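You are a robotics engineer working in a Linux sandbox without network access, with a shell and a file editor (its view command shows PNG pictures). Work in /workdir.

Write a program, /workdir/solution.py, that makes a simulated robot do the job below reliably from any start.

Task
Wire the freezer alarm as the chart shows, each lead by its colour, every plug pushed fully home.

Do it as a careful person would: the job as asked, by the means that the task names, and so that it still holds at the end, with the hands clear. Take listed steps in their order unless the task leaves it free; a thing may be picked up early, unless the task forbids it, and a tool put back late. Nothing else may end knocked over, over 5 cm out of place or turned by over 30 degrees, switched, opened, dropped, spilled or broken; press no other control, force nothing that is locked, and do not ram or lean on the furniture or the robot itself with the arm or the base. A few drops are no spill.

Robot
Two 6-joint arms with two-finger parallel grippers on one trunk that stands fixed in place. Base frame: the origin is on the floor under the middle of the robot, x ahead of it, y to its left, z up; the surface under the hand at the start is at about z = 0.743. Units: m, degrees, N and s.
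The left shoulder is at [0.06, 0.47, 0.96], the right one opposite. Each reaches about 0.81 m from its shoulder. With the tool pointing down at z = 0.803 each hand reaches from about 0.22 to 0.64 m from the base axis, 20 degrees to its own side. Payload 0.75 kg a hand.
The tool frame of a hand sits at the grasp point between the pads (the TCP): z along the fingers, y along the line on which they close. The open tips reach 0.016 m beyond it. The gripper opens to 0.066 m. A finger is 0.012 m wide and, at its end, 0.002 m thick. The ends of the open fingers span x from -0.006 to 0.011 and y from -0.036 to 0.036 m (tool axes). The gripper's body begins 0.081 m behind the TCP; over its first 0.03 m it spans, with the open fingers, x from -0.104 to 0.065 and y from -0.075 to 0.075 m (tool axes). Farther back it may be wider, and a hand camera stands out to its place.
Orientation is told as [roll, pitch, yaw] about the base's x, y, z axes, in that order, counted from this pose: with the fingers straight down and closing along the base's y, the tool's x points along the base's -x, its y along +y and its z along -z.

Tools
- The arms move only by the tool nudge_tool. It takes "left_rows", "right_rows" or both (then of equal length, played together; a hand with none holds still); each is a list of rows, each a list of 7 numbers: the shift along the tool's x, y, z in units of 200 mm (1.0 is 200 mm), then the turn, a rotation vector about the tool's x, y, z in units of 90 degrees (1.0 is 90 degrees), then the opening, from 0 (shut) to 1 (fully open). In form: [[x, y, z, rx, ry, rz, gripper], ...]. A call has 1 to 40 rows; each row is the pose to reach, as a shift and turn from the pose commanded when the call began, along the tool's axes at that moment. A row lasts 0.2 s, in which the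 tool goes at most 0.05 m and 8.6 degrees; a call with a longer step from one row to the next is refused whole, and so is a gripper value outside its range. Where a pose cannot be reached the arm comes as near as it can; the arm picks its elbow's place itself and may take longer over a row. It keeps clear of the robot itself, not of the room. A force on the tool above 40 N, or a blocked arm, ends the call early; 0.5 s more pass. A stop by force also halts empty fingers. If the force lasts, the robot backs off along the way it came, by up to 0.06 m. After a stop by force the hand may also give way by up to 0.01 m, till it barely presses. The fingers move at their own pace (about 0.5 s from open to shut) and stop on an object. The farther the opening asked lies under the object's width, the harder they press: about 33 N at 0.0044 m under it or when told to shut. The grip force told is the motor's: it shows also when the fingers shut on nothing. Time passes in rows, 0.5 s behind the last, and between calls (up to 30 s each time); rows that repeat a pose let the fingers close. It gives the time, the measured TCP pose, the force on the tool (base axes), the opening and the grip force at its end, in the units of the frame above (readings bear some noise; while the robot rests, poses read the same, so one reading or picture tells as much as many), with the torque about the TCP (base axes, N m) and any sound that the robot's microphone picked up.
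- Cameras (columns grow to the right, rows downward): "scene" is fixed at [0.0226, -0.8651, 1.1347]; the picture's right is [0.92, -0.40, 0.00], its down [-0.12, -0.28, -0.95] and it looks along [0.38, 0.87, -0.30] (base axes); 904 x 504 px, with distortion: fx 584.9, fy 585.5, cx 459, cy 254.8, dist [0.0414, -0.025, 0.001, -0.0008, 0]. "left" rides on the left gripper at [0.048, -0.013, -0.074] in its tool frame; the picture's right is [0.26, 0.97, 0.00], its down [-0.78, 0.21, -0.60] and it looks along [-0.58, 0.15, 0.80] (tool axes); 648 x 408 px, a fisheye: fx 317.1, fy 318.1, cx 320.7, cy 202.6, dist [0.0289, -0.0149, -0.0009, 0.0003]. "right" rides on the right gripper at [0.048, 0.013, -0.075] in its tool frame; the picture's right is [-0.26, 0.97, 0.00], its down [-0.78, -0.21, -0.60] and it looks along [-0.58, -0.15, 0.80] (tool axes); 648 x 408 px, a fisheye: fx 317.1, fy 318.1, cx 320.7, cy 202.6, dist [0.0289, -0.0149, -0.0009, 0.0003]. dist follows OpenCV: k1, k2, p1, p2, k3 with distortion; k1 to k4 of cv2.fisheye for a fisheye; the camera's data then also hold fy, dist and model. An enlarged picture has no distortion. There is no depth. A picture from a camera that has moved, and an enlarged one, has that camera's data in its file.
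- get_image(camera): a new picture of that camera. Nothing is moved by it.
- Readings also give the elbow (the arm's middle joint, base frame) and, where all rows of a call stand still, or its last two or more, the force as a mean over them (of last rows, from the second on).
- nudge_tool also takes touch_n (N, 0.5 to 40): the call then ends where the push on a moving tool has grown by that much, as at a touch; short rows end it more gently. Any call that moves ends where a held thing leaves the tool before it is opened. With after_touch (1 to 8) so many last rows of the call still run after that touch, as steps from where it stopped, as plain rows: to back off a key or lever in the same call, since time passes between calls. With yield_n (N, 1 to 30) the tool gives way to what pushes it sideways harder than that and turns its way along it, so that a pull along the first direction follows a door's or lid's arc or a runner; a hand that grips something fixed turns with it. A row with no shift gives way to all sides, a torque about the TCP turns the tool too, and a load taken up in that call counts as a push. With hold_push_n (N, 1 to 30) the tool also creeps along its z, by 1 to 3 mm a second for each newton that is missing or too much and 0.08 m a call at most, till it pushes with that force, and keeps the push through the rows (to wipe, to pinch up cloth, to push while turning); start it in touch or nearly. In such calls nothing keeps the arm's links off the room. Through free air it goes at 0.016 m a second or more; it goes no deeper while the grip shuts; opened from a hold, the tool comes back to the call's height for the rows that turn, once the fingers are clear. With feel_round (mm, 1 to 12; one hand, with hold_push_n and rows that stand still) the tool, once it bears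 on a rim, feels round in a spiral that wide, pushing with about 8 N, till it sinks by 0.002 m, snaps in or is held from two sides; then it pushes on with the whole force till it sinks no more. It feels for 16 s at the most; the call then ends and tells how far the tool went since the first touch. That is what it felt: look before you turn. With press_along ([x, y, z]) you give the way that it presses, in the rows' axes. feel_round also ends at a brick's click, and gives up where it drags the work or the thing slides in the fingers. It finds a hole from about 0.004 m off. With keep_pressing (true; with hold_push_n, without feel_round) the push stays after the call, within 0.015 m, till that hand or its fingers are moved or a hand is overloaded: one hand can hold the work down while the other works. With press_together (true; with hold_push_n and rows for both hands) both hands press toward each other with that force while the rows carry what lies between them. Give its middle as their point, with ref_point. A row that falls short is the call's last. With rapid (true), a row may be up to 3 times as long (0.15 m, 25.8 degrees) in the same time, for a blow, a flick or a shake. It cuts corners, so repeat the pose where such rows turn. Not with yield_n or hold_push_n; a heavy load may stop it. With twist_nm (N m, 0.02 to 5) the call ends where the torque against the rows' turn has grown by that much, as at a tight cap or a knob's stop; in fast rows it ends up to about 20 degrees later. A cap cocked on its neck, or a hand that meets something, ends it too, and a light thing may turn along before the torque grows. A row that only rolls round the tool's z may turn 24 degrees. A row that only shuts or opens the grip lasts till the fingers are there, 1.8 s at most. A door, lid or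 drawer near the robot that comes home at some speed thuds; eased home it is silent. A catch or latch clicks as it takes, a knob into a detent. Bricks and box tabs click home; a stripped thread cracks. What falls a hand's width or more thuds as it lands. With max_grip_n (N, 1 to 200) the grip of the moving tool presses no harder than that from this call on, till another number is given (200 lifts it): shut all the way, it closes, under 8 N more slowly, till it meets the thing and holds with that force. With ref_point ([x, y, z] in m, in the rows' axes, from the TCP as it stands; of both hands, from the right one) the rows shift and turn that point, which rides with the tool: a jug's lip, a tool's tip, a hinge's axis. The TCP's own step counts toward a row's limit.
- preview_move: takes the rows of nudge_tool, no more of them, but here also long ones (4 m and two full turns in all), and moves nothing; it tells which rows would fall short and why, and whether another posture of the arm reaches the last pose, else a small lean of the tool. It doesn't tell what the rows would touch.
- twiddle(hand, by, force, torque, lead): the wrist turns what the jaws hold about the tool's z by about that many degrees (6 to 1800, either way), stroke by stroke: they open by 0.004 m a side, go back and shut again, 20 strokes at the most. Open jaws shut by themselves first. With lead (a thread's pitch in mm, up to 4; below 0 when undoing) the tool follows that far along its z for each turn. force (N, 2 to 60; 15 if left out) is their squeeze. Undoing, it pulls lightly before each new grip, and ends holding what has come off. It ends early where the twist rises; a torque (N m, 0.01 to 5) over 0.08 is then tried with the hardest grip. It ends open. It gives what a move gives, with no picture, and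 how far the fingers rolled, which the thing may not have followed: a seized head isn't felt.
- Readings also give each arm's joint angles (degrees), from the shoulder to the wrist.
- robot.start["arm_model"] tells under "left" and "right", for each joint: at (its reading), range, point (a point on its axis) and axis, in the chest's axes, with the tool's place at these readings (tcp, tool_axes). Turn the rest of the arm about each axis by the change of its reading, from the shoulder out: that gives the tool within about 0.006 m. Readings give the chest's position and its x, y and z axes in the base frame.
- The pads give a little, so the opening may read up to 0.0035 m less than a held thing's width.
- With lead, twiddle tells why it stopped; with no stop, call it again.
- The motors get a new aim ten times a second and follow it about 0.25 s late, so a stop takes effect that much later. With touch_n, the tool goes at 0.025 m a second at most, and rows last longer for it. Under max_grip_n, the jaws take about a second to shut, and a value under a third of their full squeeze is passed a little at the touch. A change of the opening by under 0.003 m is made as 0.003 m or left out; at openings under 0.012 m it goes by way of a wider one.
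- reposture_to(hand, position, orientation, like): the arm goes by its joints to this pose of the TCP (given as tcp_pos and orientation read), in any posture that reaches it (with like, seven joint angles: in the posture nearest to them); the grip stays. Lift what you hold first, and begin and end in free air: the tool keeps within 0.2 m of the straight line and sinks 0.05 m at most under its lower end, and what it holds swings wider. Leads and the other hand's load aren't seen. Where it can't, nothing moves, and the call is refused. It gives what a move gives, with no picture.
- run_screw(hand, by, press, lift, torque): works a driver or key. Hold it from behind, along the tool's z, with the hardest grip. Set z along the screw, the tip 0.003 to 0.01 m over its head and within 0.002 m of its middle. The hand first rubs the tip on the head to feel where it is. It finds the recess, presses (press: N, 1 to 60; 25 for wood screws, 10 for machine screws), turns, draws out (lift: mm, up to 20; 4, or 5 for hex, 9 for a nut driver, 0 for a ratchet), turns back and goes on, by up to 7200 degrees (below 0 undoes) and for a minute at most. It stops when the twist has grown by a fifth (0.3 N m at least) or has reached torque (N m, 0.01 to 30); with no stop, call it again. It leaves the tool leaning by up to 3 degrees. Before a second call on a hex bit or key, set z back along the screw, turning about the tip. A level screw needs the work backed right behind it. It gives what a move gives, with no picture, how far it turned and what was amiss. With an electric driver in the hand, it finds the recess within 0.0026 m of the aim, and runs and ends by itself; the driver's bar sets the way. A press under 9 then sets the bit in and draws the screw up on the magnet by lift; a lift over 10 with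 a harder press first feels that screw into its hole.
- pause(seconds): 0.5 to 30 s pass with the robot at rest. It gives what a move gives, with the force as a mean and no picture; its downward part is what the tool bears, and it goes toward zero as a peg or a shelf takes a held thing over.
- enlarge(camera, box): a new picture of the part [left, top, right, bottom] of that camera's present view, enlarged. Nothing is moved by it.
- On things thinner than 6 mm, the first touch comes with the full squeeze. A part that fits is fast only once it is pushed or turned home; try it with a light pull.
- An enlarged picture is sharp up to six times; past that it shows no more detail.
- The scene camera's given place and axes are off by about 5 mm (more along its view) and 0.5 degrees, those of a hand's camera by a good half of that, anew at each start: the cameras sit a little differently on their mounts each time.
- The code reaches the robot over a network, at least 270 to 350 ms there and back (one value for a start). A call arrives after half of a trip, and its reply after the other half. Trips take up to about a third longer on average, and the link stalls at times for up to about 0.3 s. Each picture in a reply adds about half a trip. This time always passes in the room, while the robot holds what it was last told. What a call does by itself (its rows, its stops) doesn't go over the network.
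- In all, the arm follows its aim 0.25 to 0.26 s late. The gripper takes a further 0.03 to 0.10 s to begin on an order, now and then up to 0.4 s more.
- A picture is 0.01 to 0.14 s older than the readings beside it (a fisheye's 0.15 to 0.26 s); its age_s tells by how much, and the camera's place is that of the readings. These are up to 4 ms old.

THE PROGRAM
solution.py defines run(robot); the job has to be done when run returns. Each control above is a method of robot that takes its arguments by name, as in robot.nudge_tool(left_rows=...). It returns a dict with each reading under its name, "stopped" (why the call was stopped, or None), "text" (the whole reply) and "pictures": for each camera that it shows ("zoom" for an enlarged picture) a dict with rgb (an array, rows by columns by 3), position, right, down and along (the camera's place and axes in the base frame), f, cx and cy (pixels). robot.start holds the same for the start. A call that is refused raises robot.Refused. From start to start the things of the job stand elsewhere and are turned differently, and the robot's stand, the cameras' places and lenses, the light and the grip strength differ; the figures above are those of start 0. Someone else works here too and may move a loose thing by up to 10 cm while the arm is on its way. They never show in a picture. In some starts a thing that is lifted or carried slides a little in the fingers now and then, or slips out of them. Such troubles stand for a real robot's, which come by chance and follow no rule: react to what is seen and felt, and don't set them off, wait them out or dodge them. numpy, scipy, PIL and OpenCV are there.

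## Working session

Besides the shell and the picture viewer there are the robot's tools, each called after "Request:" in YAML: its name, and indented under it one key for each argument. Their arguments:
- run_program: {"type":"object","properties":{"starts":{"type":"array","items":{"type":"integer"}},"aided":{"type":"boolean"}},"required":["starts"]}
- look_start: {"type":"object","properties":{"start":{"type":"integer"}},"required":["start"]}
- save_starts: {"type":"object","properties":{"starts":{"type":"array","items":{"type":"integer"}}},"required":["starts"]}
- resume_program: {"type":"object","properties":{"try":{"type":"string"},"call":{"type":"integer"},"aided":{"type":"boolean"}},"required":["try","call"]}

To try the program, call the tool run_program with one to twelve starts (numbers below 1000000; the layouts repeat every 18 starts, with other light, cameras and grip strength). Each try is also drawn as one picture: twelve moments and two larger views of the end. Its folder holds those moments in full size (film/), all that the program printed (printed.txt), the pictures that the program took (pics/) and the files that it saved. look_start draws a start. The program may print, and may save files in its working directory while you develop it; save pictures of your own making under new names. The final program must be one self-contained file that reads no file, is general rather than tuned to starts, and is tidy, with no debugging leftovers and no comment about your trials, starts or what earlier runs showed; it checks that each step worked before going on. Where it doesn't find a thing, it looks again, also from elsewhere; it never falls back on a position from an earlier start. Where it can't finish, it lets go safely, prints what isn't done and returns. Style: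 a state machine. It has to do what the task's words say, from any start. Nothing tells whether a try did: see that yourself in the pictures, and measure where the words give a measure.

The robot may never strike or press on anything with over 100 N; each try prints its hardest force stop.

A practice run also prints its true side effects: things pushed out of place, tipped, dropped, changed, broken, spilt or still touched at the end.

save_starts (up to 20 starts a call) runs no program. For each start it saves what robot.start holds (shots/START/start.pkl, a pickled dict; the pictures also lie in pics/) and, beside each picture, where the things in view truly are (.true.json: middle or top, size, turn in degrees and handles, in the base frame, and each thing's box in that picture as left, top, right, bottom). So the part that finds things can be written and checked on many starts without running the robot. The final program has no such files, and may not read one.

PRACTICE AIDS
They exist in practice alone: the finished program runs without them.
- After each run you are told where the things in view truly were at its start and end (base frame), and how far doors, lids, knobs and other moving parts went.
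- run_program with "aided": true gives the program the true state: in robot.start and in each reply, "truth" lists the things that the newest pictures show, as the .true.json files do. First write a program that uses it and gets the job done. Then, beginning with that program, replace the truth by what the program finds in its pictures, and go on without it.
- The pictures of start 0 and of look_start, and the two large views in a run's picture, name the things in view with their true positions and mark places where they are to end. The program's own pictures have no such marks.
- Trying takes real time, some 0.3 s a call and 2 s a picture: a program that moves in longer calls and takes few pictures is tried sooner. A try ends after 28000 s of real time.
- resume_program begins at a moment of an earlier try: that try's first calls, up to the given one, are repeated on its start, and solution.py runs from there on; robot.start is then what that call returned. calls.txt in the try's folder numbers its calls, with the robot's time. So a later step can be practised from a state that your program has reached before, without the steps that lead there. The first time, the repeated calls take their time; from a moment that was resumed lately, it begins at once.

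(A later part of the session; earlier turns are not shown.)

```bash
cd /workdir/src && cat s4_arm.py s5_planning.py
```

```text
# ---------------------------------------------------------------------------------------------
# The arms
# ---------------------------------------------------------------------------------------------

class Linkage:
    """An arm's nominal kinematics in the base frame; joint angles are in radians."""

    UPPER_ARM = np.array([59.55, 0.0, 300.0])
    FOREARM = 300.0
    HAND = 199.7
    LIMITS = np.radians([(-150, 150), (-36, 67), (28, 168), (-150, 150), (8, 120), (-168, 168)])

    def __init__(self, side):
        self.shoulder = np.array([60.0, 470.0 * side, 960.0])

    def chain(self, joints):
        """The tool's pose, and a point on and the direction of each joint's axis."""
        links = (shift(*self.shoulder), shift(), shift(*self.UPPER_ARM) @ turn("y", -90),
                 shift(self.FOREARM), shift(), shift())
        pose, points, axes = np.eye(4), [], []
        for link, axis, angle in zip(links, "zyyxyx", np.degrees(joints)):
            pose = pose @ link @ turn(axis, angle)
            points.append(pose[:3, 3])
            axes.append(pose[:3, "xyz".index(axis)])
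        return pose @ shift(self.HAND) @ turn("y", 90), np.array(points), np.array(axes)

    def pose(self, joints):
        return self.chain(joints)[0]

    def jacobian(self, joints, point=(0, 0, 0)):
        """How a point given in the tool frame shifts, and the tool turns, with each joint."""
        pose, points, axes = self.chain(joints)
        return np.vstack([np.cross(axes, apply(pose, point) - points).T, axes.T])

    def solve(self, pose):
        """The joint angles for a pose, with the arm stretched out where it is too far."""
        wrist = apply(pose, (0, 0, -self.HAND)) - self.shoulder
        upper = np.linalg.norm(self.UPPER_ARM)
        crook = np.arctan2(self.UPPER_ARM[0], self.UPPER_ARM[2])
        cosine = (wrist @ wrist - upper ** 2 - self.FOREARM ** 2) / (2 * upper * self.FOREARM)
        bend = np.arccos(np.clip(cosine, -1, 1))
        waist = np.arctan2(wrist[1], wrist[0])
        lean = (np.arctan2(np.hypot(*wrist[:2]), wrist[2]) - crook
                - np.arctan2(self.FOREARM * np.sin(bend), upper + self.FOREARM * np.cos(bend)))
        forearm = turn("z", np.degrees(waist)) @ turn("y", np.degrees(lean + bend + crook) - 90)
        rest = forearm.T @ pose @ turn("y", -90)
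        return np.array([waist, lean, bend + crook, np.arctan2(rest[1, 0], -rest[2, 0]),
                         np.arccos(np.clip(rest[0, 0], -1, 1)), np.arctan2(rest[0, 1], rest[0, 2])])

    def margins(self, joints):
        """How many degrees each joint is inside its working range."""
        return np.degrees(np.minimum(joints - self.LIMITS[:, 0], self.LIMITS[:, 1] - joints))


class Arm:
    """One arm with its hand and camera. Its poses are true ones in the board's frame, except
    for reading and command, which are in the base frame as the motors know them."""

    STIFFNESS = 1000.0 * np.array([82, 255, 270, 65, 250, 20])
    # A joint sticks while its command is within a band; gravity shifts and widens that band in
    # proportion to the tool's leverage on the joint.
    FRICTION = np.radians([0.16, 0.1, 0.25, 0.22, 0.2, 0.23])
    LOAD_FRICTION = np.radians([0, 0.7, 0.3, 0, 0, 0]) / 500
    SAG = np.radians([0, 1.0, 0.65, 1.8, 0.7, 0]) / 500
    MOST_WAIST_LAG = np.radians(6.6)
    FINGER_SEAT = shift(2.5)
    # Spread of the unknowns: the board's pose, the hand's seat, joint offsets and joint sag.
    UNKNOWNS = np.r_[40, 40, 15, 0.1, 0.1, 5, 2, 2, 2, 0.4, 0.4, 0.4,
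                     0.005, 0.025, 0.025, 0.05, 0.05, 0.05, np.full(6, 5e-5)]

    def __init__(self, robot, name):
        self.robot, self.name = robot, name
        self.side = 1 if name == "left" else -1
        self.linkage = Linkage(self.side)
        self.read(robot.start)
        self.command, self.command_known = self.reading, False
        self.opening = self.width
        self.drag = np.zeros(6)
        self.lens = Picture(robot.start["pictures"][name])
        self.gains = white_balance(self.lens)
        self.nominal_mount = invert(self.reading) @ self.lens.pose
        self.mount = invert(self.FINGER_SEAT) @ self.nominal_mount
        self.expect_board(np.eye(4))

    def expect_board(self, guess):
        self.board_guess = guess
        self.errors = np.zeros(len(self.UNKNOWNS))
        self.sightings = []
        self.trim = np.eye(4)

    def read(self, reply):
        rotation = Rotation.from_euler("xyz", reply[f"{self.name}_orientation"], degrees=True)
        position = 1000 * np.array(reply[f"{self.name}_tcp_pos"])
        self.reading = frame(rotation.as_matrix(), position) @ TOOL_DOWN
        self.joints = self.linkage.solve(self.reading)
        self.posture = list(reply[f"{self.name}_joint angles"])
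        self.width = 1000 * reply[f"{self.name}_gripper_width"]
        self.force = np.linalg.norm(reply[f"{self.name}_contact_force"])
        self.heard = str(reply.get("heard", ""))

    @property
    def lag(self):
        return self.linkage.solve(self.command) - self.joints

    @property
    def board(self):
        return self.board_guess @ from_vector(self.errors[:6])

    @property
    def pose(self):
        return self.trim @ self.true_pose(self.joints, self.errors)

    def joint_errors(self, joints, errors):
        return errors[12:18] - errors[18:] * self.linkage.jacobian(joints)[2]

    def true_pose(self, joints, errors):
        tool = self.linkage.pose(joints + self.joint_errors(joints, errors)) @ self.FINGER_SEAT
        return invert(self.board_guess @ from_vector(errors[:6])) @ tool @ from_vector(errors[6:12])

    def joints_for(self, pose):
        """The joint readings at which the tool truly has this pose."""
        seat = self.FINGER_SEAT @ from_vector(self.errors[6:12])
        true = self.linkage.solve(self.board @ invert(self.trim) @ pose @ invert(seat))
        return true - self.joint_errors(true - self.errors[12:18], self.errors)

    def reaches(self, pose):
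        return self.linkage.margins(self.joints_for(pose)).min() > 0

    def calibrate(self, sighting):
        """Fits the board's pose and the arm's errors to all sightings of the labels."""
        self.sightings.append((self.joints, sighting))

        def misfit(errors):
            parts = [errors / self.UNKNOWNS]
            for joints, seen in self.sightings:
                expected = invert(self.true_pose(joints, errors) @ self.mount) @ seen.origin
                parts.append(seen.weights @ to_vector(invert(seen.pose) @ expected))
            return np.concatenate(parts)

        self.errors = least_squares(misfit, self.errors, x_scale=self.UNKNOWNS, loss="soft_l1",
                                    f_scale=2.5, max_nfev=30).x
        note("calibration", self.name, self.board[:3, 3], heading(self.board), self.errors[6:12], np.degrees(self.errors[12:18]), "worst", abs(misfit(self.errors)[24:]).max())  # DEV

    def anchor(self, sighting):
        """Trims the arm's pose so that it agrees exactly with this sighting of the labels."""
        seen = sighting.origin @ invert(sighting.pose) @ invert(self.mount)
        self.trim = seen @ invert(self.true_pose(self.joints, self.errors))

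    def drop_anchor(self):
        self.trim = np.eye(4)

    def look(self, box=None):
        """A new picture, enlarged to the box if one is given, with its camera's true pose."""
        if box is None:
            data = self.robot.get_image(camera=self.name)["pictures"][self.name]
        else:
            data = self.robot.enlarge(camera=self.name, box=box)["pictures"]["zoom"]
        picture = Picture(data, self.gains)
        self.reading = picture.pose @ invert(self.nominal_mount)
        self.joints = self.linkage.solve(self.reading)
        picture.pose = self.pose @ self.mount
        for side in (-1, 1):
            picture.hide(apply(self.pose, finger_points(self.width, side)))
        keep(self, picture)  # DEV
        return picture

    def look_at(self, points, margin):
        """An enlarged picture of these points."""
        pixels = self.lens.project(apply(invert(self.pose @ self.mount), points))
        return self.look(self.lens.box_round(pixels, margin))

    def settle_command(self):
        """Commands the present pose outright, where the last command is not known exactly."""
        if self.command_known:
            return
        pose = self.linkage.pose(self.joints + self.band(self.joints)[0])
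        angles = Rotation.from_matrix((pose @ TOOL_DOWN)[:3, :3]).as_euler("xyz", degrees=True)
        with contextlib.suppress(self.robot.Refused):
            reply = self.robot.reposture_to(hand=self.name, position=(pose[:3, 3] / 1000).tolist(),
                                            orientation=angles.tolist(), like=self.posture)
            self.command, self.command_known = pose, True
            self.take(reply)

    def take(self, reply):
        self.read(reply)
        note_reply(self, reply)  # DEV
        if reply["stopped"]:
            self.command, self.command_known = self.reading, False
            raise Setback(f"the {self.name} arm was {reply['stopped']}")

    def play(self, commands):
        """Sends commanded poses, one for each row."""
        for first in range(0, len(commands), 18):
            batch = commands[first:first + 18]
            steps = [to_vector(invert(self.command) @ pose) for pose in batch]
            grip = min(1.0, self.opening / FULL_OPENING)
            rows = [np.r_[step[:3] / 200, step[3:] / 90, grip].tolist() for step in steps]
            reply = self.robot.nudge_tool(**{f"{self.name}_rows": rows})
            self.command = batch[-1]
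            self.take(reply)

    def glide(self, joints, step):
        """The commanded poses that lead to these joint angles, the tool going straight."""
        start, goal = self.linkage.solve(self.command), self.linkage.pose(joints)
        way = goal[:3, 3] - self.command[:3, 3]
        count = int(max(np.linalg.norm(way) / step, np.degrees(abs(joints - start).max()) / 9)) + 1
        while True:
            poses = [self.command]
            for part in np.arange(1, count + 1) / count:
                between = start + part * (joints - start)
                for _ in range(3):
                    miss = self.command[:3, 3] + part * way - self.linkage.pose(between)[:3, 3]
                    lever = self.linkage.jacobian(between)[:3, :3]
                    damped = lever.T @ lever + 900 * np.eye(3)
                    between[:3] += np.linalg.solve(damped, lever.T @ miss)
                poses.append(self.linkage.pose(between))
            moves = np.array([to_vector(invert(a) @ b) for a, b in zip(poses, poses[1:])])
            excess = max(np.linalg.norm(moves[:, :3], axis=1).max() / 45,
                         np.linalg.norm(moves[:, 3:], axis=1).max() / 6.5)
            if excess <= 1:
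                return poses[1:]
            count = int(count * excess) + 1

    def band(self, joints):
        """The middle and half the width of the lags at which each joint sticks."""
        leverage = self.linkage.jacobian(joints)[2]
        return self.SAG * leverage + self.drag, self.FRICTION + self.LOAD_FRICTION * abs(leverage)

    def learn_drag(self, before):
        """Shifts each joint's band to agree with a move through free air."""
        middle, width = self.band(self.joints)
        moved, tension = self.joints - before, self.lag - middle
        trust = np.clip((np.degrees(abs(moved)) - 0.08) / 0.4, 0, 0.4)
        change = trust * (tension - np.sign(moved) * width)
        self.drag += np.clip(change, 0.6 * (tension - width), 0.6 * (tension + width))

    def travel(self, pose, step=30.0):
        """Goes to a pose through free air, to within a few millimetres."""
        joints = self.joints_for(pose)
        if self.linkage.margins(joints).min() < -2.5:
            raise Setback(f"the {self.name} arm cannot reach its goal")
        self.drag /= 2
        middle, width = self.band(joints)
        note_path(self, self.glide(joints, step))  # DEV
        self.play(self.glide(joints + middle + np.clip(joints - self.joints, -width, width), step))

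    def steer(self, pose, point=(0, 0, TIP_Z), turning=True):
        """A short move that brings a point of the tool to its place in this pose, allowing for
        the joints that stick until their command has crossed their band."""
        goal = self.linkage.pose(self.joints_for(pose))
        spin = to_vector(goal @ invert(self.reading))[3:]
        spin *= turning and np.linalg.norm(spin) > 1.0
        error = self.board[:3, :3] @ (apply(pose, point) - apply(self.pose, point))
        jacobian = self.linkage.jacobian(self.joints, point)
        middle, width = self.band(self.joints)
        tension, move = self.lag - middle, error.copy()
        for _ in range(300):
            pull = tension + np.linalg.solve(jacobian, np.r_[move, np.radians(spin)])
            miss = error - jacobian[:3] @ (pull - np.clip(pull, -width, width))
            if np.linalg.norm(miss) < 0.1:
                break
            move += 0.3 * miss
        before, pivot = self.joints, shift(*apply(self.command, point))
        count = int(max(np.linalg.norm(move) / 4, np.linalg.norm(spin) / 3)) + 1
        self.play([pivot @ from_vector(np.r_[move, spin] * part) @ invert(pivot) @ self.command
                   for part in np.arange(1, count + 1) / count])
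        self.learn_drag(before)

    def give(self, point, force):
        """How far the joints yield to a push along the board's x at a point of the tool. What the
        waist cannot bear is made up for by leaning sideways."""
        levers = self.board[:3, :3].T @ self.linkage.jacobian(self.joints, point)[:3]
        torques, most = force * levers[0], self.MOST_WAIST_LAG * self.STIFFNESS[0]
        torques += levers[1] * (np.clip(torques[0], -most, most) - torques[0]) / levers[1, 0]
        return torques / self.STIFFNESS

    def press(self, pose, point, force):
        """Slides on along the board's x to a pose, pushing with this force."""
        middle, width = self.band(self.joints)
        forward = np.r_[self.board[:3, 0], 0, 0, 0]
        rates = np.linalg.solve(self.linkage.jacobian(self.joints), forward)
        lag = middle + np.clip(3 * rates, -width, width) + self.give(point, force)
        self.play(self.glide(self.joints_for(pose) + lag, 8.0))

    def rock(self, pose, point, force, axis, degrees):
        """Pushes with this force while swinging a little about the point, to undo a jam."""
        middle, width = self.band(self.joints)
        lag, pivot = middle + self.give(point, force), shift(*apply(pose, point))
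        one, rest, other = (
            self.joints_for(pivot @ turn(axis, side * degrees) @ invert(pivot) @ pose) + lag
            for side in (1, 0, -1))
        way = np.clip(3 * (one - rest), -width, width)
        swings = one + way, rest - way, other - way, other - way, rest + way
        self.play(self.glide(swings[0], 15.0) + [self.linkage.pose(swing) for swing in swings])

    def relax(self):
        """Takes the load off the joints without moving the tool."""
        self.play(self.glide(self.joints + self.band(self.joints)[0], 15.0))

    def grip(self, opening):
        self.opening = opening
        self.play([self.command] * 3)


# ---------------------------------------------------------------------------------------------
# Planning
# ---------------------------------------------------------------------------------------------

GRASP_OPENING = 19.0
VIEW_OPENING = 36.0
HOVER = 60.0
TRANSIT_Z = 65.0
STAND_OFF = 22.0
LOOP_DEPTH = 160.0
CROWDED = 1000.0
TILTS = (30, 24, 18, 37)
HAND_POINTS = np.vstack([HAND_BODY, *(finger_points(GRASP_OPENING, side) for side in (-1, 1))])


@dataclass
class Job:
    """One arm takes one plug, either to its socket or first to a better spot on the table."""
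    socket: Socket
    arm: Arm
    cost: float
    plug: Plug = None
    grip: np.ndarray = None
    spot: np.ndarray = None

    @property
    def level_grip(self):
        """The grip, rolled about the pin until both fingertips are equally high."""
        return invert(held_pose(invert(self.grip)))


def attitude(yaw=0.0, tilt=0.0, roll=0.0):
    """The tool facing along a heading, with its fingers tilted forward and rolled sideways."""
    return turn("z", yaw) @ turn("x", roll) @ turn("y", -tilt) @ TOOL_DOWN


def view_pose(arm, target, yaw, tilt, distance):
    """The pose from which the hand's camera sees a point clear of the fingers."""
    sight = arm.mount[:3, 3] + distance * unit(np.array([-0.2, 0.1 * arm.side, 1.0]))
    return shift(*target) @ attitude(yaw, tilt) @ shift(*-sight)


def grip_pose(tilt, roll, along):
    """The tool's pose in a lying plug's frame, with the fingertips all but on the table."""
    pose = attitude(0, tilt, roll)
    corners = apply(pose, grid((-TIP_HALF_WIDTH, TIP_HALF_WIDTH), (-9, 9), (0,)))
    depth = (PLUG_RADIUS - 0.5 + corners[:, 2].min()) / -pose[2, 2]
    return shift(along) @ pose @ shift(z=depth - TIP_Z)


def clearance(arm, pose):
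    """How far the hand is from the boxes, the chart and the robot's own platform."""
    def gap(points, box):
        return np.linalg.norm(points - np.clip(points, *box), axis=1).min()

    points = apply(pose, HAND_POINTS)
    return min(gap(apply(arm.board, points), PLATFORM) - 12,
               *(gap(points, box) for box in BOXES.values()))


def strain(arm, *poses, slack=0.0):
    """How awkward these poses are for an arm; infinite if one of them cannot be taken."""
    joints = np.array([arm.joints_for(pose) for pose in poses])
    margin = arm.linkage.margins(joints).min()
    room = min(clearance(arm, pose) for pose in poses) if margin > -slack else 0
    if room < 4 - slack:
        return np.inf
    twist = np.degrees(abs(joints[:, 3]).max())
    return max(0, 15 - margin) + 2 * max(0, 10 - room) + max(0, twist - 80) / 5


def insertion_roll(arm, socket, held):
    """The cost and angle of the best roll about the pin for pushing a held plug into a socket."""
    def cost(roll):
        home = socket.mouth @ turn("x", roll) @ invert(held)
        return abs(roll) / 3 + strain(arm, home, shift(-socket.depth - STAND_OFF) @ home,
                                      shift(-50, 0, TRANSIT_Z) @ home)

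    lever = abs(apply(invert(arm.board), arm.linkage.shoulder)[1] - socket.y)
    return min((cost(roll) + max(0, lever - 420) / 6, roll) for roll in range(-30, 31, 10))


def seated_job(arm, socket):
    """The best way for an arm to get at a plug that is in its socket."""
    jobs = []
    for tilt in TILTS:
        grip = grip_pose(tilt, 0, PLUG_MIDDLE)
        cost, roll = insertion_roll(arm, socket, invert(grip))
        jobs.append(Job(socket, arm, cost + 2 * abs(tilt - 30), grip=turn("x", roll) @ grip))
    return min(jobs, key=lambda job: job.cost)


def grips(arm, plug, tilts, rolls, places):
    """The cost and pose of each way to grip a plug that the arm can manage."""
    x, y = plug.clutter[:, 0], abs(plug.clutter[:, 1])
    for tilt, roll in itertools.product(tilts, rolls):
        crowding, along = min((((y < 12) & (x < along + 7) & (x > along - 7 - tilt / 5)).sum()
                               + abs(along - PLUG_MIDDLE), along) for along in places)
        grip = grip_pose(tilt, roll, along)
        cost = strain(arm, plug.pose @ grip, plug.pose @ grip @ shift(z=-HOVER))
        if cost < np.inf:
            yield cost + crowding + abs(roll) * (tilt + 10) / 60, grip


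def direct_job(arm, plug, socket):
    """The best way for an arm to take a plug straight to its socket, if there is one."""
    jobs = []
    for tilt in TILTS:
        pushing, _ = insertion_roll(arm, socket, invert(grip_pose(tilt, 0, PLUG_MIDDLE)))
        if pushing < np.inf:
            rolls = [roll for roll in range(-16, 17, 8) if abs(roll) + tilt < 46]
            jobs += [Job(socket, arm, cost + pushing + abs(tilt - 30) / 2, plug, grip)
                     for cost, grip in grips(arm, plug, [tilt], rolls, (-11, -14, -17, -20))]
    return min(jobs, key=lambda job: job.cost, default=None)


def cover_risk(sockets, plugs):
    """How much a lead's loop between two sockets is likely to hinder the taking of these plugs."""
    angles = np.linspace(0, np.pi, 60)
    loop = np.c_[-20 - LOOP_DEPTH * np.sin(angles),
                 np.interp(np.cos(angles), (-1, 1), [socket.y for socket in sockets])]
    return sum(np.exp(-(np.linalg.norm(loop - plug.middle[:2], axis=1).min() / 50) ** 2)
               * np.interp(plug.middle[0], (-160, -80), (1, 3)) for plug in plugs)


def span(points, sockets):
    """The length of cord that it takes to reach each point from plugs in all these sockets."""
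    ends = np.reshape([(-40, socket.y, 0) for socket in sockets], (-1, 3))
    return np.linalg.norm(points[..., None, :] - ends, axis=-1).sum(-1)


def free_spots(plug, socket, leads, ends):
    """Poses in which to lay a plug down, the best first. They strain neither its own lead nor one
    that it may catch; leads holds the points on each lead, and ends the sockets that it is in."""
    places = grid(np.arange(-270, -95, 20), np.arange(-500, 501, 25), (PLUG_Z,))
    goal = np.array([-120, socket.y, PLUG_Z])
    costs = (np.linalg.norm(places - plug.middle, axis=1)
             + 0.5 * np.linalg.norm(places - goal, axis=1))
    for colour, points in leads.items():
        reach = span(plug.middle, ends[colour]) + 10
        if colour == plug.colour:
            reach = max(reach, span(goal, ends[colour]) + 50)
        else:
            cord = KDTree(points)
            costs += 12 * np.maximum(0, 32 - cord.query(places)[0])
            if cord.query(plug.middle)[0] > 25:
                continue
            reach = max(reach, np.percentile(span(points, ends[colour]), 70))
        costs[span(places, ends[colour]) > reach] = np.inf
    spots = sorted((cost + 0.8 * abs(yaw - heading(plug.pose)), index, yaw)
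                   for index, cost in enumerate(costs) for yaw in range(-90, 91, 30))
    return [shift(*places[index]) @ turn("z", yaw) @ shift(-PLUG_MIDDLE)
            for cost, index, yaw in spots if cost < np.inf]


def moving_job(arms, plug, socket, spots):
    """The best way to move a plug to a spot from where it can go straight to its socket."""
    sequel = min((seated_job(arm, socket) for arm in arms), key=lambda job: job.cost)
    taker, usual = sequel.arm, sequel.level_grip
    ways = [min((Job(socket, arm, cost + 40, plug, grip) for cost, grip in grips(
        arm, plug, (-12, 0, 12, 24, 36), range(-30, 31, 10), (-6, -10, -14, -18, -22, -33))),
        key=lambda job: job.cost, default=None) for arm in arms]
    for job in sorted(filter(None, ways), key=lambda job: job.cost):
        level = job.level_grip
        for spot in spots:
            if (taker.reaches(shift(15, -25 * taker.side) @ spot @ usual)
                    and strain(job.arm, spot @ level, shift(z=100) @ spot @ level) < 14
                    and strain(taker, spot @ usual, spot @ usual @ shift(z=-HOVER)) < 5):
                job.spot = spot
                return job
    return None


def cord_pose(points, place):
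    """The middle of the piece of a cord round a place, with x along the cord."""
    piece = points[np.linalg.norm(points - place, axis=1) < 20]
    if len(piece) < 8:
        raise Setback("the cord is not where it was expected")
    x, y, _ = np.linalg.eigh(np.cov(piece.T))[1][:, -1]
    return shift(*piece.mean(0)) @ turn("z", np.degrees(np.arctan2(y, x)))


def ways_to_pull(cord, end, others, sockets):
    """Places on a cord, each with the cost and way of its best pull on the loose end, the best
    first. The cost is CROWDED or more where the fingers would meet one of the other leads."""
    def crowding(points):
        return (np.maximum(0, 45 - others.query(points)[0])
                + np.maximum(0, abs(points[..., 0] + 170) - 60) / 2)

    holds = cord[np.unique(cord // 15, axis=0, return_index=True)[1]]
    holds = holds[KDTree(cord).query_ball_point(holds, 19, return_length=True) > 20][:, None]
    ways = grid(np.arange(-140, 141, 20), np.arange(-140, 141, 20), (0,))
    goals, tails = holds + ways, np.linalg.norm(holds - end, axis=2)
    drawn = np.linalg.norm(goals - end, axis=2) - tails
    room = np.min([others.query(holds + part * ways)[0] for part in np.linspace(0, 1, 9)], axis=0)
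    costs = (crowding(holds) + 2 * crowding(end + unit(goals - end) * drawn[..., None])
             + (np.linalg.norm(ways, axis=1) + tails) / 10 + CROWDED * (room < 15))
    usable = (tails > 45) & (drawn > 35) & (abs(goals[..., 0] + 175) < 100)
    if sockets:
        before, after = span(holds, sockets), span(goals, sockets)
        usable &= (before > 120) & (after > 60) & (after < before)
    costs[~usable] = np.inf
    return sorted(((row.min(), hold, ways[row.argmin()]) for hold, row in zip(holds, costs)),
                  key=lambda pull: pull[0])


def pulling_job(arms, colour, end, leads, sockets, most_cost):
    """The best way to draw a lead's loose end into the open; its other end is in these sockets."""
    others = KDTree(np.vstack([points for name, points in leads.items() if name != colour]))
    for cost, hold, way in ways_to_pull(leads[colour], end, others, sockets):
        if cost >= most_cost:
            break
        jobs = []
        for arm, yaw, tilt in itertools.product(arms, (0, 180), (0, 12, -12)):
            pose, grip = cord_pose(leads[colour], hold) @ turn("z", yaw), grip_pose(tilt, 0, 0)
            spot = shift(*way) @ pose
            effort = abs(tilt) + strain(arm, pose @ grip, spot @ grip, shift(z=90) @ pose @ grip)
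            jobs.append(Job(None, arm, effort, Plug(colour, pose), grip, spot))
        job = min(jobs, key=lambda job: job.cost)
        if job.cost < np.inf:
            return job
    return None


def held_pose(pose):
    """A plug's pose in the tool frame, rolled about its pin to line up with the fingers."""
    up = unit(np.cross(pose[:3, 0], (0, 1, 0)))
    return frame(np.column_stack([pose[:3, 0], np.cross(up, pose[:3, 0]), up]), pose[:3, 3])


def upright(pose):
    """A plug's pose, rolled about its pin so that its y axis is level."""
    return (shift(*pose[:3, 3]) @ turn("z", heading(pose))
            @ turn("y", -np.degrees(np.arcsin(pose[2, 0]))))
```

```bash
cd /workdir/src && sed -n 1,330p s6_wiring.py
```

```text
# ---------------------------------------------------------------------------------------------
# The state machine
# ---------------------------------------------------------------------------------------------

class Wiring:
    """Each state is a method that returns the next state, or raises a Setback.

    survey -> read_chart -> scan -> choose
    choose -> grasp, or pull -> let_go -> scan for a plug that is hidden or hard to get at
    grasp -> carry -> align -> push, or lay_down -> scan for a plug that lies badly
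    push -> release -> check, or back_off -> carry where the pin has missed
    check -> scan, or regrip -> push where a gap is left
    scan -> inspect -> check for each plug again once all are in, and at last finish

    A Setback leads to recover, and from there by release, lay_down, put_back or let_go to scan.
    """

    MOST_SETBACKS = 80
    MOST_TRIES = 16
    MOST_PULLS = 14
    MOST_GAP = 0.8
    # The hardest push on a plug in newtons, for the first grip and for each new one.
    PUSHES = (23, 23, 25, 27, 28, 29, 30, 30)
    OTHER_ARM_AT = 3
    ROCKINGS = (("z", 1.8), ("y", 2.0), ("z", 2.6), ("x", 5.0))
    # Places over the table where the left hand's camera looks at its fingertips: x and y.
    FINGER_VIEWS = ((-250, 250), (-220, 110), (-250, 340), (-280, 180))
    # Views of the labels for the left arm: y, yaw, tilt and distance.
    LABEL_VIEWS = ((250, 0, 35, 320), (70, -25, 32, 260), (360, 35, 30, 220), (200, -55, 35, 210),
                   (220, 55, 35, 210), (90, 0, 25, 190), (330, -30, 22, 190))
    # Places from which the left arm looks over the table: y, yaw and z.
    STATIONS = ((250, 0, 210), (430, 0, 150), (110, -25, 150), (300, 40, 150), (330, -45, 150))
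    # The steps toward a socket: where the pin's tip goes, and the share of its error made good.
    APPROACH = ((-17, 0.9), (-14, 0.8), (-11.5, 0.7), (-9, 0.7), (-6.5, 0.7), (-4, 0.7),
                (-1.8, 0.7), (2.5, 0.8))
    AIM_OFFSETS = ((0, 0), (0, 0), (0, 1.3), (0, -1.3), (1.3, 0), (-1.3, 0))

    def __init__(self, robot):
        self.robot = robot
        self.arms = [Arm(robot, name) for name in ("left", "right")]
        self.scene_gains = white_balance(Picture(robot.start["pictures"]["scene"]))
        self.wiring = {}
        self.gaps = {}
        self.checked, self.snagged = set(), set()
        self.tries, self.pulls, self.regrips, self.setbacks = (Counter() for _ in range(4))
        self.views, self.plugs, self.mirages = [], {}, []
        self.job = self.held = None
        self.roll = self.misses = self.touch = self.searches = 0

    def run(self):
        state = self.survey
        state = restore(self) or state  # DEV
        while state is not None:
            note_state(self, state)  # DEV
            try:
                state = state()
            except (Setback, self.robot.Refused, np.linalg.LinAlgError, cv2.error) as trouble:
                print(f"{state.__name__}: {trouble}")
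                state = self.after_setback(state)

    def after_setback(self, state):
        self.setbacks[state.__name__] += 1
        if state == self.finish:
            return None
        if sum(self.setbacks.values()) > self.MOST_SETBACKS:
            return self.finish
        if state in (self.survey, self.read_chart):
            return state if self.setbacks[state.__name__] < 8 else self.finish
        return {self.lay_down: self.put_back, self.put_back: self.let_go}.get(state, self.recover)

    # ----- Moves that several states share -----

    def rise(self, arm):
        """Lifts the hand to the height at which it can cross the table."""
        x, y, z = arm.pose[:3, 3]
        if z < TRANSIT_Z - 12:
            arm.travel(frame(arm.pose[:3, :3], (min(x, -55), y, TRANSIT_Z)), 20)
        arm.drop_anchor()
        arm.settle_command()

    def cross_to(self, arm, pose):
        """Goes up, across and down to a pose."""
        self.rise(arm)
        x, y, z = pose[:3, 3]
        if z < TRANSIT_Z - 12:
            above = frame(pose[:3, :3], (min(x, -55), y, TRANSIT_Z))
            arm.travel(above, 30 if self.held is None else 20)
        arm.travel(pose, 20 if z < TRANSIT_Z else 40)

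    def set_down(self, pose):
        arm = self.job.arm
        self.cross_to(arm, shift(z=15) @ pose)
        arm.travel(shift(z=3) @ pose, 6)
        arm.grip(GRASP_OPENING + 3)
        self.held = None
        arm.travel(arm.pose @ shift(z=-35), 10)

    def park(self, arm, y=420.0):
        pose = invert(arm.board) @ shift(280, y * arm.side, 1040) @ attitude(0, 5)
        if np.linalg.norm(pose[:3, 3] - arm.pose[:3, 3]) > 25:
            self.cross_to(arm, pose)

    def make_way_for(self, arm):
        for other in self.arms:
            if other is not arm:
                self.park(other)

    def scene(self):
        return Picture(self.robot.get_image(camera="scene")["pictures"]["scene"], self.scene_gains)

    def scene_round(self, points, margin):
        """An enlarged picture of these points from the scene camera."""
        board, lens = self.arms[0].board, Picture(self.robot.start["pictures"]["scene"])
        box = lens.box_round(lens.pixels(apply(board, points)), margin)
        reply = self.robot.enlarge(camera="scene", box=box)
        picture = Picture(reply["pictures"]["zoom"], self.scene_gains)
        picture.pose = invert(board) @ picture.pose
        return picture

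    def calibrate(self, arm, attempt):
        """Shows a hand's camera its fingertips against the table, and then the boxes' labels."""
        x, y = self.FINGER_VIEWS[attempt % len(self.FINGER_VIEWS)]
        arm.travel(shift(x, y * arm.side, 150) @ attitude())
        ends = apply(arm.pose, grid((-10, 10), (-28, 28), (0, TIP_Z)))
        arm.mount = fit_fingers(arm.look_at(ends, 15), arm.mount, arm.width)
        for y, yaw, tilt, distance in self.LABEL_VIEWS:
            target = np.array([0, (y - 25 * attempt) * arm.side, 15])
            pose = view_pose(arm, target, yaw * arm.side, tilt, distance)
            if strain(arm, pose) == np.inf:
                continue
            doubt = (60, 35, 20)[min(len(arm.sightings), 2)]
            arm.travel(pose, 40)
            picture = arm.look_at(target + grid((0,), (-130, 130), (-20, 40)), doubt)
            with contextlib.suppress(Setback):
                arm.calibrate(fit_labels(picture, target[1], doubt, within(doubt, doubt / 12)))
            if not arm.sightings:
                break
        if len(arm.sightings) < 3:
            raise Setback(f"the {arm.name} hand saw too few labels")

    def face_chart(self, attempt):
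        """Gives the scene camera and the hands' cameras, by turns, a clear view of the chart.
        Returns the function that takes an enlarged picture with that camera."""
        round_number, by_hand = divmod(attempt, 2)
        if not by_hand:
            for arm in self.arms:
                self.park(arm, (170, 420, 300)[round_number % 3])
            return self.scene_round
        arm = self.arms[round_number % 2]
        target = np.mean(BOXES["chart"], axis=0) + (0, 0, 55)
        poses = [view_pose(arm, target, -yaw * arm.side, tilt, 440)
                 for yaw in (10, 20, 30) for tilt in (55, 65)]
        self.make_way_for(arm)
        arm.opening = FULL_OPENING
        self.cross_to(arm, sorted(poses, key=lambda pose: strain(arm, pose))[round_number // 2])
        return arm.look_at

    def plug_pose(self):
        return self.job.arm.pose @ self.held

    def pin_tip(self):
        """Where the tip of the held plug's pin is, counted from the socket's mouth."""
        socket = self.job.socket
        return apply(invert(socket.mouth) @ self.plug_pose(), (socket.depth, 0, 0))

    def look_at_plug(self, arm, pose, margin, socket=None):
        points = apply(pose, fill((-42, -9, -7), (6, 9, 7), 50))
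        if socket is not None:
            points = np.vstack([points, grid((0,), socket.y + np.array((-25, 25)), (-5, 36))])
        return arm.look_at(points, margin)

    def measure_held(self, picture):
        """Finds how the plug sits in the fingers."""
        arm = self.job.arm
        if arm.width < 4:
            self.held = None
            raise Setback("the fingers hold no plug")
        x, _, z = self.held[:3, 0]
        square = held_pose(frame(np.outer(unit(np.array([x, 0, z])), (1, 0, 0)),
                                 self.held[:3, 3] * (1, 0, 1)))
        pose = fit_plug(picture, self.wiring[self.job.socket], arm.pose @ square, 7,
                        within((5, 0.7, 3), (0.1, 12, 1.5)), pitches=(-16, -8, 0, 8, 16))
        self.held = held_pose(invert(arm.pose) @ pose)
        note("held: tips at", apply(invert(self.held), (0, 0, TIP_Z)), "tilt", np.degrees(np.arcsin(self.held[2, 0])), "width", arm.width)  # DEV

    def take_bearing(self, picture, plug_pose):
        """Anchors the arm's pose to those labels by the socket that the plug does not hide."""
        arm, labels = self.job.arm, copy.deepcopy(picture)
        labels.hide(apply(plug_pose, np.vstack(PlugOutline.SOLIDS)))
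        arm.drop_anchor()
        labels.pose = arm.pose @ arm.mount
        arm.anchor(fit_labels(labels, self.job.socket.y, 4, within(0.3, 0.1)))
        picture.pose = arm.pose @ arm.mount

    def measure_at_socket(self):
        """Finds the held plug and, where they show between the fingers, the socket's labels."""
        picture = self.look_at_plug(self.job.arm, self.plug_pose(), 14, self.job.socket)
        before = self.pin_tip()  # DEV
        self.measure_held(picture)
        with contextlib.suppress(Setback):
            self.take_bearing(picture, self.plug_pose())
        if np.allclose(self.job.arm.trim, np.eye(4)): note("NO BEARING")  # DEV
        note("TIP", self.pin_tip(), "was", before, "angles", to_vector(upright(self.plug_pose()))[4:])  # DEV

    def tip_at(self, x, y=0.0, z=0.0):
        """The tool's pose that puts the pin's tip here, counted from the socket's mouth."""
        plug = self.job.socket.mouth @ shift(x - self.job.socket.depth, y, z)
        return plug @ turn("x", self.roll) @ invert(self.held)

    def firmly_held(self):
        along, _, height = apply(invert(self.held), (0, 0, TIP_Z))
        return -22 < along < -6 and height < 0.8 and 9 < self.job.arm.width < 13.5

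    # ----- States -----

    def survey(self):
        """Finds the board and teaches each arm where it truly is."""
        attempt = self.setbacks["survey"]
        for arm in self.arms:
            arm.expect_board(np.eye(4))
            arm.settle_command()
            arm.opening = VIEW_OPENING
            arm.travel(shift(250, (190 + 40 * (attempt % 3)) * arm.side, 1030) @ attitude(0, 35))
        board = guess_board([self.scene(), *(arm.look() for arm in self.arms)])
        for arm in self.arms:
            arm.expect_board(board)
        for arm in self.arms:
            self.make_way_for(arm)
            self.calibrate(arm, attempt)
        for socket in SOCKETS:
            if all(seated_job(arm, socket).cost == np.inf for arm in self.arms):
                print(f"Neither arm can reach {socket}.")
                self.tries[socket] = self.MOST_TRIES
        return self.read_chart

    def read_chart(self):
        """Finds the chart's coloured bars and reads the words at their ends."""
        look_at = self.face_chart(self.setbacks["read_chart"])
        wide = look_at(grid((150, 330), (-300, 300), (50, 300)), 0)
        _, ends = find_bars(wide)
        lefts, rights = ends[::2], ends[1::2]
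        rim = np.vstack([2 * lefts - rights, 2.3 * rights - 1.3 * lefts])
        rim += 0.3 * np.tile(lefts - lefts.mean(0), (2, 1))
        rays = np.c_[(rim - wide.centre) / wide.focal, np.ones(len(rim))]
        self.wiring = read_wiring(look_at(apply(wide.pose, 1000 * rays), 0))
        for colour in LEAD_COLOURS:
            print(f"The {colour} lead joins", " and ".join(map(str, self.sockets_of(colour))))
        return self.scan

    def sockets_of(self, colour):
        return [socket for socket in SOCKETS if self.wiring[socket] == colour]

    def filled_sockets(self, colour):
        return [socket for socket in self.sockets_of(colour) if socket in self.gaps]

    def empty_sockets(self, colour):
        return [socket for socket in self.sockets_of(colour) if socket not in self.gaps]

    def scan(self):
        """Looks over the table for loose plugs, from other places after a fruitless look."""
        self.job = self.held = None
        if len(self.gaps) == len(SOCKETS):
            return self.inspect
        y, yaw, z = self.STATIONS[self.searches]
        if not self.searches:
            self.views = []
        for arm in self.arms:
            self.rise(arm)
        for arm in sorted(self.arms, key=lambda arm: arm.side * arm.pose[1, 3]):
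            arm.opening = FULL_OPENING
            if self.searches:
                self.make_way_for(arm)
            for tilt in (0, 22):
                pose = shift(-260, y * arm.side, z) @ attitude(yaw * arm.side, tilt)
                if arm.reaches(pose):
                    arm.travel(pose, 40)
                    picture = arm.look()
                    for socket in self.gaps:
                        picture.hide(apply(socket.mouth, fill((-48, -9, -9), (0, 9, 9), 50)))
                    self.views.append(TableView(picture))
        self.plugs = {}
        for colour in LEAD_COLOURS:
            wanted, found = len(self.empty_sockets(colour)), []
            seen = [plug for view in self.views if wanted for plug in view.plugs(colour)]
            for plug, mirage in itertools.product(seen, self.mirages):
                if mirage.colour == colour and np.linalg.norm(plug.middle - mirage.middle) < 30:
                    plug.score -= 0.25
            seen = [plug for plug in seen if plug.score > 0.95 - 0.08 * self.searches]
            for plug in sorted(seen, key=lambda plug: -plug.score):
                if all(np.linalg.norm(plug.middle - other.middle) > 40 for other in found):
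                    found.append(plug)
            self.plugs[colour] = sorted(found[:wanted], key=lambda plug: -plug.middle[1])
            if found: note(colour, *[f"({p.middle[0]:.0f},{p.middle[1]:.0f}) {heading(p.pose):.0f}deg s{p.score:.2f};" for p in found])  # DEV
        draw_table(self)  # DEV
        return self.choose

    def pairs(self):
        """Each loose plug that is in sight, with the socket that it is to go into."""
        for colour, plugs in self.plugs.items():
            sockets = self.empty_sockets(colour)
            if len(plugs) == 1 and heading(plugs[0].pose) < 0:
                sockets.reverse()
            yield from zip(plugs, sockets)

    def lead_order(self):
        """The leads in sight, from the board outward unless one would then cover another's plug."""
        fronts = {colour: max(plug.middle[0] for plug in plugs)
                  for colour, plugs in self.plugs.items() if plugs}
        costs = {(first, later): np.interp(fronts[later], (-330, -130, 0), (0, 1, 8))
                 + cover_risk(self.sockets_of(first), self.plugs[later])
                 for first, later in itertools.permutations(fronts, 2)}
        return min(itertools.permutations(fronts),
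                   key=lambda order: sum(map(costs.get, itertools.combinations(order, 2))))

    def turn_of(self, plug, socket, order):
        """Low for a lead that is begun or early in the order, and for the end that pulls it."""
        others = [other for other in self.plugs[plug.colour] if other is not plug]
        rank = max(0, self.tries[socket] - 4)
        if len(self.empty_sockets(plug.colour)) == 1 or self.tries[socket]:
            return rank - 1
        if not others:
            return rank + len(order)
        slack = (np.linalg.norm(plug.middle - others[0].middle)
                 - np.linalg.norm((-60, socket.y, PLUG_Z) - others[0].middle))
        return rank + order.index(plug.colour) + slack / 1000

    def leads(self):
        """The points on each lead, from the views that were near enough to place them well."""
        def near(view, points):
            return points[np.linalg.norm(points[:, :2] - view.eye[:2], axis=1) < 380]
```

```bash
cd /workdir/src && sed -n 331,640p s6_wiring.py
```

```text
        return {colour: np.vstack([near(view, view.lead(colour)) for view in self.views])
                for colour in LEAD_COLOURS}

    def spots_for(self, plug, socket):
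        ends = {colour: self.filled_sockets(colour) for colour in LEAD_COLOURS}
        return free_spots(plug, socket, self.leads(), ends)

    def plan_grasp(self, plug, socket):
        jobs = list(filter(None, (direct_job(arm, plug, socket) for arm in self.arms)))
        for job in jobs:
            job.cost += 60 * (self.tries[socket] % 4 == 3)
        if all(job.cost > 40 for job in jobs):
            jobs.append(moving_job(self.arms, plug, socket, self.spots_for(plug, socket)))
        self.job = min(filter(None, jobs), key=lambda job: job.cost, default=None)
        return self.job is not None

    def plan_pull(self, colour, plug=None, most_cost=np.inf):
        """Plans to draw out this plug of a lead, or else the one that is out of sight."""
        leads, filled = self.leads(), self.filled_sockets(colour)
        cord = leads[colour]
        if self.pulls[colour] >= self.MOST_PULLS or not len(cord):
            return False
        known = ([socket.mouth[:3, 3] for socket in filled]
                 + [other.middle for other in self.plugs[colour]] + [cord.mean(0)])
        far_end = cord[np.linalg.norm(cord - known[0], axis=1).argsort()[int(0.97 * len(cord))]]
        self.job = pulling_job(self.arms, colour, plug.middle if plug else far_end, leads, filled,
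                               most_cost)
        self.pulls[colour] += self.job is not None
        note("PULL", colour, "end", plug.middle if plug else far_end, self.job is not None)  # DEV
        return self.job is not None

    def hindered(self, plug, socket):
        """Whether a plug lies below plugs that are in their sockets, or has proved hard to take."""
        x, y, _ = plug.middle
        sheltered = x > -100 and any(abs(y - other.y) < 55 for other in self.gaps)
        return (socket in self.snagged
                or sheltered and self.pulls[plug.colour] < 2 + self.tries[socket])

    def choose(self):
        """Picks the next plug and the way to take it."""
        order = self.lead_order()
        for plug, socket in sorted(self.pairs(), key=lambda pair: self.turn_of(*pair, order)):
            if self.tries[socket] >= self.MOST_TRIES:
                continue
            if self.hindered(plug, socket) and self.plan_pull(plug.colour, plug, CROWDED):
                self.snagged.discard(socket)
                return self.pull
            if self.plan_grasp(plug, socket):
                self.tries[socket] += 1
                if self.tries[socket] % 2 == 0:
                    self.snagged.add(socket)
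                return self.grasp
            if self.plan_pull(plug.colour, plug):
                return self.pull
        self.searches = (self.searches + 1) % len(self.STATIONS)
        if self.searches:
            return self.scan
        if self.mirages:
            self.mirages = []
            return self.scan
        for colour, plugs in self.plugs.items():
            wanted = sum(self.tries[socket] < self.MOST_TRIES
                         for socket in self.empty_sockets(colour))
            if len(plugs) < wanted and self.plan_pull(colour):
                return self.pull
        return self.inspect

    def hover(self, height):
        """Begins a job with the open hand over the thing to be gripped."""
        job = self.job
        note_job(job)  # DEV
        self.searches = self.misses = self.touch = 0
        self.checked.clear()
        self.make_way_for(job.arm)
        job.arm.opening = GRASP_OPENING + 5
        self.cross_to(job.arm, job.plug.pose @ job.grip @ shift(z=-height))

    def pull(self):
        """Draws a plug that is hidden or hard to get at into the open by its cord."""
        arm, cord, grip = self.job.arm, self.job.plug, self.job.grip
        self.hover(35)
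        seen = cord_pose(TableView(arm.look()).lead(cord.colour), cord.pose[:3, 3])
        pose = frame(cord.pose[:3, :3], seen[:3, 3]) @ grip
        for back in (18, 8, 0, -1):
            arm.steer(pose @ shift(z=-back))
        arm.grip(0)
        note("cord moved", seen[:3, 3] - cord.pose[:3, 3], "at", to_vector(invert(pose) @ arm.pose), "width", arm.width)  # DEV
        arm.travel(shift(z=10) @ pose, 6)
        arm.travel(shift(z=10) @ self.job.spot @ grip, 8)
        return self.let_go

    def grasp(self):
        """Closes in on the plug by sight, grips it and lifts it off the table."""
        arm, plug, grip, socket = self.job.arm, self.job.plug, self.job.grip, self.job.socket
        self.hover(HOVER)
        lying = within((15, 15, 8), (0.1, 5, 15))
        self.mirages.append(plug)
        plug.pose = upright(fit_plug(self.look_at_plug(arm, plug.pose, 50), plug.colour, plug.pose,
                                     25, lying, yaws=(-14, -7, 0, 7, 14)))
        self.mirages.pop()
        if strain(arm, plug.pose @ grip, slack=2) == np.inf:
            raise Setback(f"the {plug.colour} plug lies too awkwardly for this grip")
        arm.travel(plug.pose @ grip @ shift(z=-22), 12)
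        picture = self.look_at_plug(arm, plug.pose, 25)
        plug.pose = upright(fit_plug(picture, plug.colour, plug.pose, 6, lying))
        if colour_shares(picture, plug.colour, plug.pose)[1] > 0.1 and self.tries[socket] < 3:
            self.snagged.add(socket)
            raise Setback(f"another lead lies across the {plug.colour} plug")
        arm.opening = GRASP_OPENING
        for back in (13, 6, 0):
            arm.steer(plug.pose @ grip @ shift(z=-back))
            note("  descend", back, to_vector(invert(plug.pose @ grip @ shift(z=-back)) @ arm.pose), "plug z", plug.middle[2] - PLUG_Z)  # DEV
        if (invert(plug.pose @ grip) @ arm.pose)[2, 3] < -1.8:
            arm.steer(plug.pose @ grip)
            note("  descend again", to_vector(invert(plug.pose @ grip) @ arm.pose))  # DEV
        arm.grip(0)
        self.held = held_pose(invert(grip))
        arm.travel(arm.pose @ shift(z=-30), 8)
        picture = self.look_at_plug(arm, self.plug_pose(), 25)
        self.measure_held(picture)
        if self.job.spot is not None:
            return self.lay_down
        if not self.firmly_held():
            raise Setback(f"the {plug.colour} plug sits badly in the fingers")
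        _, crossed = colour_shares(picture, plug.colour, self.plug_pose())
        alone = crossed < 0.06 and arm.width < 2 * PLUG_RADIUS - 0.7
        if not alone and self.tries[socket] < self.MOST_TRIES - 2:
            raise Setback(f"another lead has come along with the {plug.colour} plug")
        return self.carry

    def lay_down(self):
        """Lays the held plug on its spot on the table."""
        self.set_down(self.job.spot @ self.job.level_grip)
        return self.scan

    def put_back(self):
        """Lays the held plug where it was taken from."""
        if self.held is not None and self.job.plug is not None:
            self.set_down(self.job.plug.pose @ self.job.grip)
        return self.let_go

    def carry(self):
        """Brings the plug down in front of its socket."""
        arm = self.job.arm
        cost, self.roll = insertion_roll(arm, self.job.socket, self.held)
        if cost == np.inf:
            raise Setback("the plug cannot reach its socket as it is held")
        self.cross_to(arm, self.tip_at(-STAND_OFF - 20, z=25))
        arm.travel(self.tip_at(-STAND_OFF), 8)
        self.measure_at_socket()
        return self.align

    def align(self):
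        """Steers the pin onto the socket's axis and into its mouth."""
        arm, socket = self.job.arm, self.job.socket
        # The pictures tell distance least well, so a touch that seemed to come early or late
        # shifts the aim along the line of sight.
        sight = socket.mouth[:3, 3] - (arm.pose @ arm.mount)[:3, 3]
        aim = self.AIM_OFFSETS[self.misses] + self.touch * sight[1:] / sight[0]
        for x, gain in self.APPROACH:
            across = self.pin_tip()[1:]
            arm.steer(self.tip_at(x, *across + gain * (aim - across)),
                      apply(self.held, (socket.depth, 0, 0)), turning=x < -13)
            note("  step", x, self.pin_tip(), "aim", aim)  # DEV
            if x == -9:
                self.measure_at_socket()
                if not self.firmly_held():
                    raise Setback("the plug has slid in the fingers")
        self.measure_at_socket()
        return self.push

    def push(self):
        """Pushes straight on with a slight rocking, harder when the plug stalls, past its snap."""
        arm, socket = self.job.arm, self.job.socket
        depth, gap = self.pin_tip()[0], self.gaps.get(socket, np.inf)
        mouth, deepest = shift(-depth) @ arm.pose, min(socket.depth + 6, depth + gap + 3.5)
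        force, hardest, snapped = 2.0, self.PUSHES[self.regrips[socket]], gap < 1.2
        rockings = itertools.cycle(self.ROCKINGS)
        while force <= hardest and depth < deepest:
            pivot = apply(self.held, (socket.depth - np.clip(depth / 2, 0, 8), 0, 0))
            if force < 6:
                arm.press(shift(depth + 1) @ mouth, pivot, force)
            else:
                arm.rock(shift(depth + 1) @ mouth, pivot, force, *next(rockings))
            tip = self.pin_tip()
            stalled, depth = tip[0] - depth < 1, tip[0]
            note("  push", force, tip, "F", arm.force, "w", arm.width, arm.heard)  # DEV
            if "snap" in arm.heard:
                snapped, hardest = True, min(hardest, max(18, force + 6))
            if not snapped and gap == np.inf and np.linalg.norm(tip[1:]) > 4:
                return self.back_off
            if depth > 4:
                self.gaps[socket] = np.inf
            elif force >= (8 if depth < 2.5 else 14):
                return self.back_off
            if arm.force > 35 or clearance(arm, arm.pose) < 0.3:
                break
            force += 2 if force < 10 or snapped else stalled
        return self.release

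    def back_off(self):
        """Draws back from a missed socket, to try again a little aside."""
        arm = self.job.arm
        self.gaps.pop(self.job.socket, None)
        arm.relax()
        self.measure_at_socket()
        self.touch = np.clip((self.touch + self.pin_tip()[0]) / 2, -1.5, 1.5)
        arm.travel(shift(-STAND_OFF) @ arm.pose, 6)
        self.misses += 1
        if self.misses == len(self.AIM_OFFSETS):
            raise Setback(f"the pin does not find {self.job.socket}")
        return self.carry

    def release(self):
        """Lets go of the plug in its socket."""
        arm = self.job.arm
        self.held = None
        arm.relax()
        arm.grip(GRASP_OPENING + 9)
        arm.travel(arm.pose @ shift(z=-22), 8)
        return self.check

    def check(self):
        """Measures how far the plug stands proud of its socket."""
        arm, socket, colour = self.job.arm, self.job.socket, self.wiring[self.job.socket]
        self.checked.add(socket)
        picture = self.look_at_plug(arm, socket.mouth, 30, socket)
        self.take_bearing(picture, shift(-8) @ socket.mouth)
        if colour_shares(picture, colour, shift(-5) @ socket.mouth)[0] < 0.25:
            self.gaps.pop(socket, None)
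            raise Setback(f"no plug is in {socket}")
        pose = fit_plug(picture, colour, shift(-2) @ socket.mouth, 9,
                        within((8, 0.1, 0.01), (0.1, 0.02, 1)))
        self.gaps[socket] = PLUG_SEATED_X - pose[0, 3]
        note("SEATED", socket, to_vector(invert(socket.mouth) @ pose))  # DEV
        allowed = self.MOST_GAP if self.regrips[socket] else 0.7 * self.MOST_GAP
        if self.gaps[socket] > allowed and self.regrips[socket] + 1 < len(self.PUSHES):
            self.checked.remove(socket)
            self.regrips[socket] += 1
            if self.regrips[socket] != self.OTHER_ARM_AT:
                return self.regrip
        return self.inspect if self.job.plug is None else self.scan

    def regrip(self):
        """Takes hold again of a plug that is not home."""
        arm, socket = self.job.arm, self.job.socket
        job = seated_job(arm, socket)
        goal = shift(-self.gaps[socket] - 3) @ socket.mouth @ job.grip
        arm.settle_command()
        for back in (14, 7, 2, 0):
            arm.steer(goal @ shift(z=-back))
        arm.grip(0)
        self.held = invert(shift(-3) @ job.level_grip)
        self.measure_at_socket()
        return self.push

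    def inspect(self):
        """Goes to the next plug that has not been looked at since a lead was last handled."""
        for socket in SOCKETS:
            if socket in self.gaps and socket not in self.checked:
                best, other = sorted((seated_job(arm, socket) for arm in self.arms),
                                     key=lambda job: job.cost)
                change_arms = self.regrips[socket] == self.OTHER_ARM_AT and other.cost < 30
                job = self.job = other if change_arms else best
                self.make_way_for(job.arm)
                job.arm.opening = GRASP_OPENING + 9
                self.cross_to(job.arm, socket.mouth @ job.grip @ shift(z=-25))
                return self.check
        return self.finish

    def recover(self):
        """Finds a safe way to let go of a plug that is still held."""
        job = self.job
        if self.held is None:
            return self.let_go
        if job.socket in self.gaps:
            return self.release
        plug = job.plug or Plug(self.wiring[job.socket], self.plug_pose())
        for job.spot in self.spots_for(plug, job.socket):
            if strain(job.arm, job.spot @ job.level_grip) < 10:
                return self.lay_down
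        return self.put_back

    def let_go(self):
        """Opens and lifts both hands for a new look."""
        self.held = None
        for arm in self.arms:
            if arm.opening < GRASP_OPENING:
                arm.grip(GRASP_OPENING + 3)
            self.rise(arm)
        return self.scan

    def finish(self):
        """Takes both hands clear and tells what is left undone."""
        undone = ", ".join(str(socket) for socket in SOCKETS
                           if self.gaps.get(socket, np.inf) > self.MOST_GAP)
        print(f"Not done: no plug is home in {undone}." if undone else "All plugs are home.")
        for arm in self.arms:
            arm.grip(VIEW_OPENING)
            self.park(arm)


def run(robot):
    Wiring(robot).run()
```

Request:
save_starts:
  starts: [504,505,506,507,508,509,511,512,513,514,515,516,517,518,519,520,521,522,523,524]

```text
shots/504: start.pkl, pics/000_scene.true.json, pics/000_right.true.json, pics/000_left.true.json
shots/505: start.pkl, pics/000_scene.true.json, pics/000_right.true.json, pics/000_left.true.json
shots/506: start.pkl, pics/000_scene.true.json, pics/000_right.true.json, pics/000_left.true.json
shots/507: start.pkl, pics/000_scene.true.json, pics/000_right.true.json, pics/000_left.true.json
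shots/508: start.pkl, pics/000_scene.true.json, pics/000_right.true.json, pics/000_left.true.json
shots/509: start.pkl, pics/000_scene.true.json, pics/000_right.true.json, pics/000_left.true.json
shots/511: start.pkl, pics/000_scene.true.json, pics/000_right.true.json, pics/000_left.true.json
shots/512: start.pkl, pics/000_scene.true.json, pics/000_right.true.json, pics/000_left.true.json
shots/513: start.pkl, pics/000_scene.true.json, pics/000_right.true.json, pics/000_left.true.json
shots/514: start.pkl, pics/000_scene.true.json, pics/000_right.true.json, pics/000_left.true.json
shots/515: start.pkl, pics/000_scene.true.json, pics/000_right.true.json, pics/000_left.true.json
shots/516: start.pkl, pics/000_scene.true.json, pics/000_right.true.json, pics/000_left.true.json
shots/517: start.pkl, pics/000_scene.true.json, pics/000_right.true.json, pics/000_left.true.json
shots/518: start.pkl, pics/000_scene.true.json, pics/000_right.true.json, pics/000_left.true.json
shots/519: start.pkl, pics/000_scene.true.json, pics/000_right.true.json, pics/000_left.true.json
shots/520: start.pkl, pics/000_scene.true.json, pics/000_right.true.json, pics/000_left.true.json
shots/521: start.pkl, pics/000_scene.true.json, pics/000_right.true.json, pics/000_left.true.json
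shots/522: start.pkl, pics/000_scene.true.json, pics/000_right.true.json, pics/000_left.true.json
shots/523: start.pkl, pics/000_scene.true.json, pics/000_right.true.json, pics/000_left.true.json
shots/524: start.pkl, pics/000_scene.true.json, pics/000_right.true.json, pics/000_left.true.json
```

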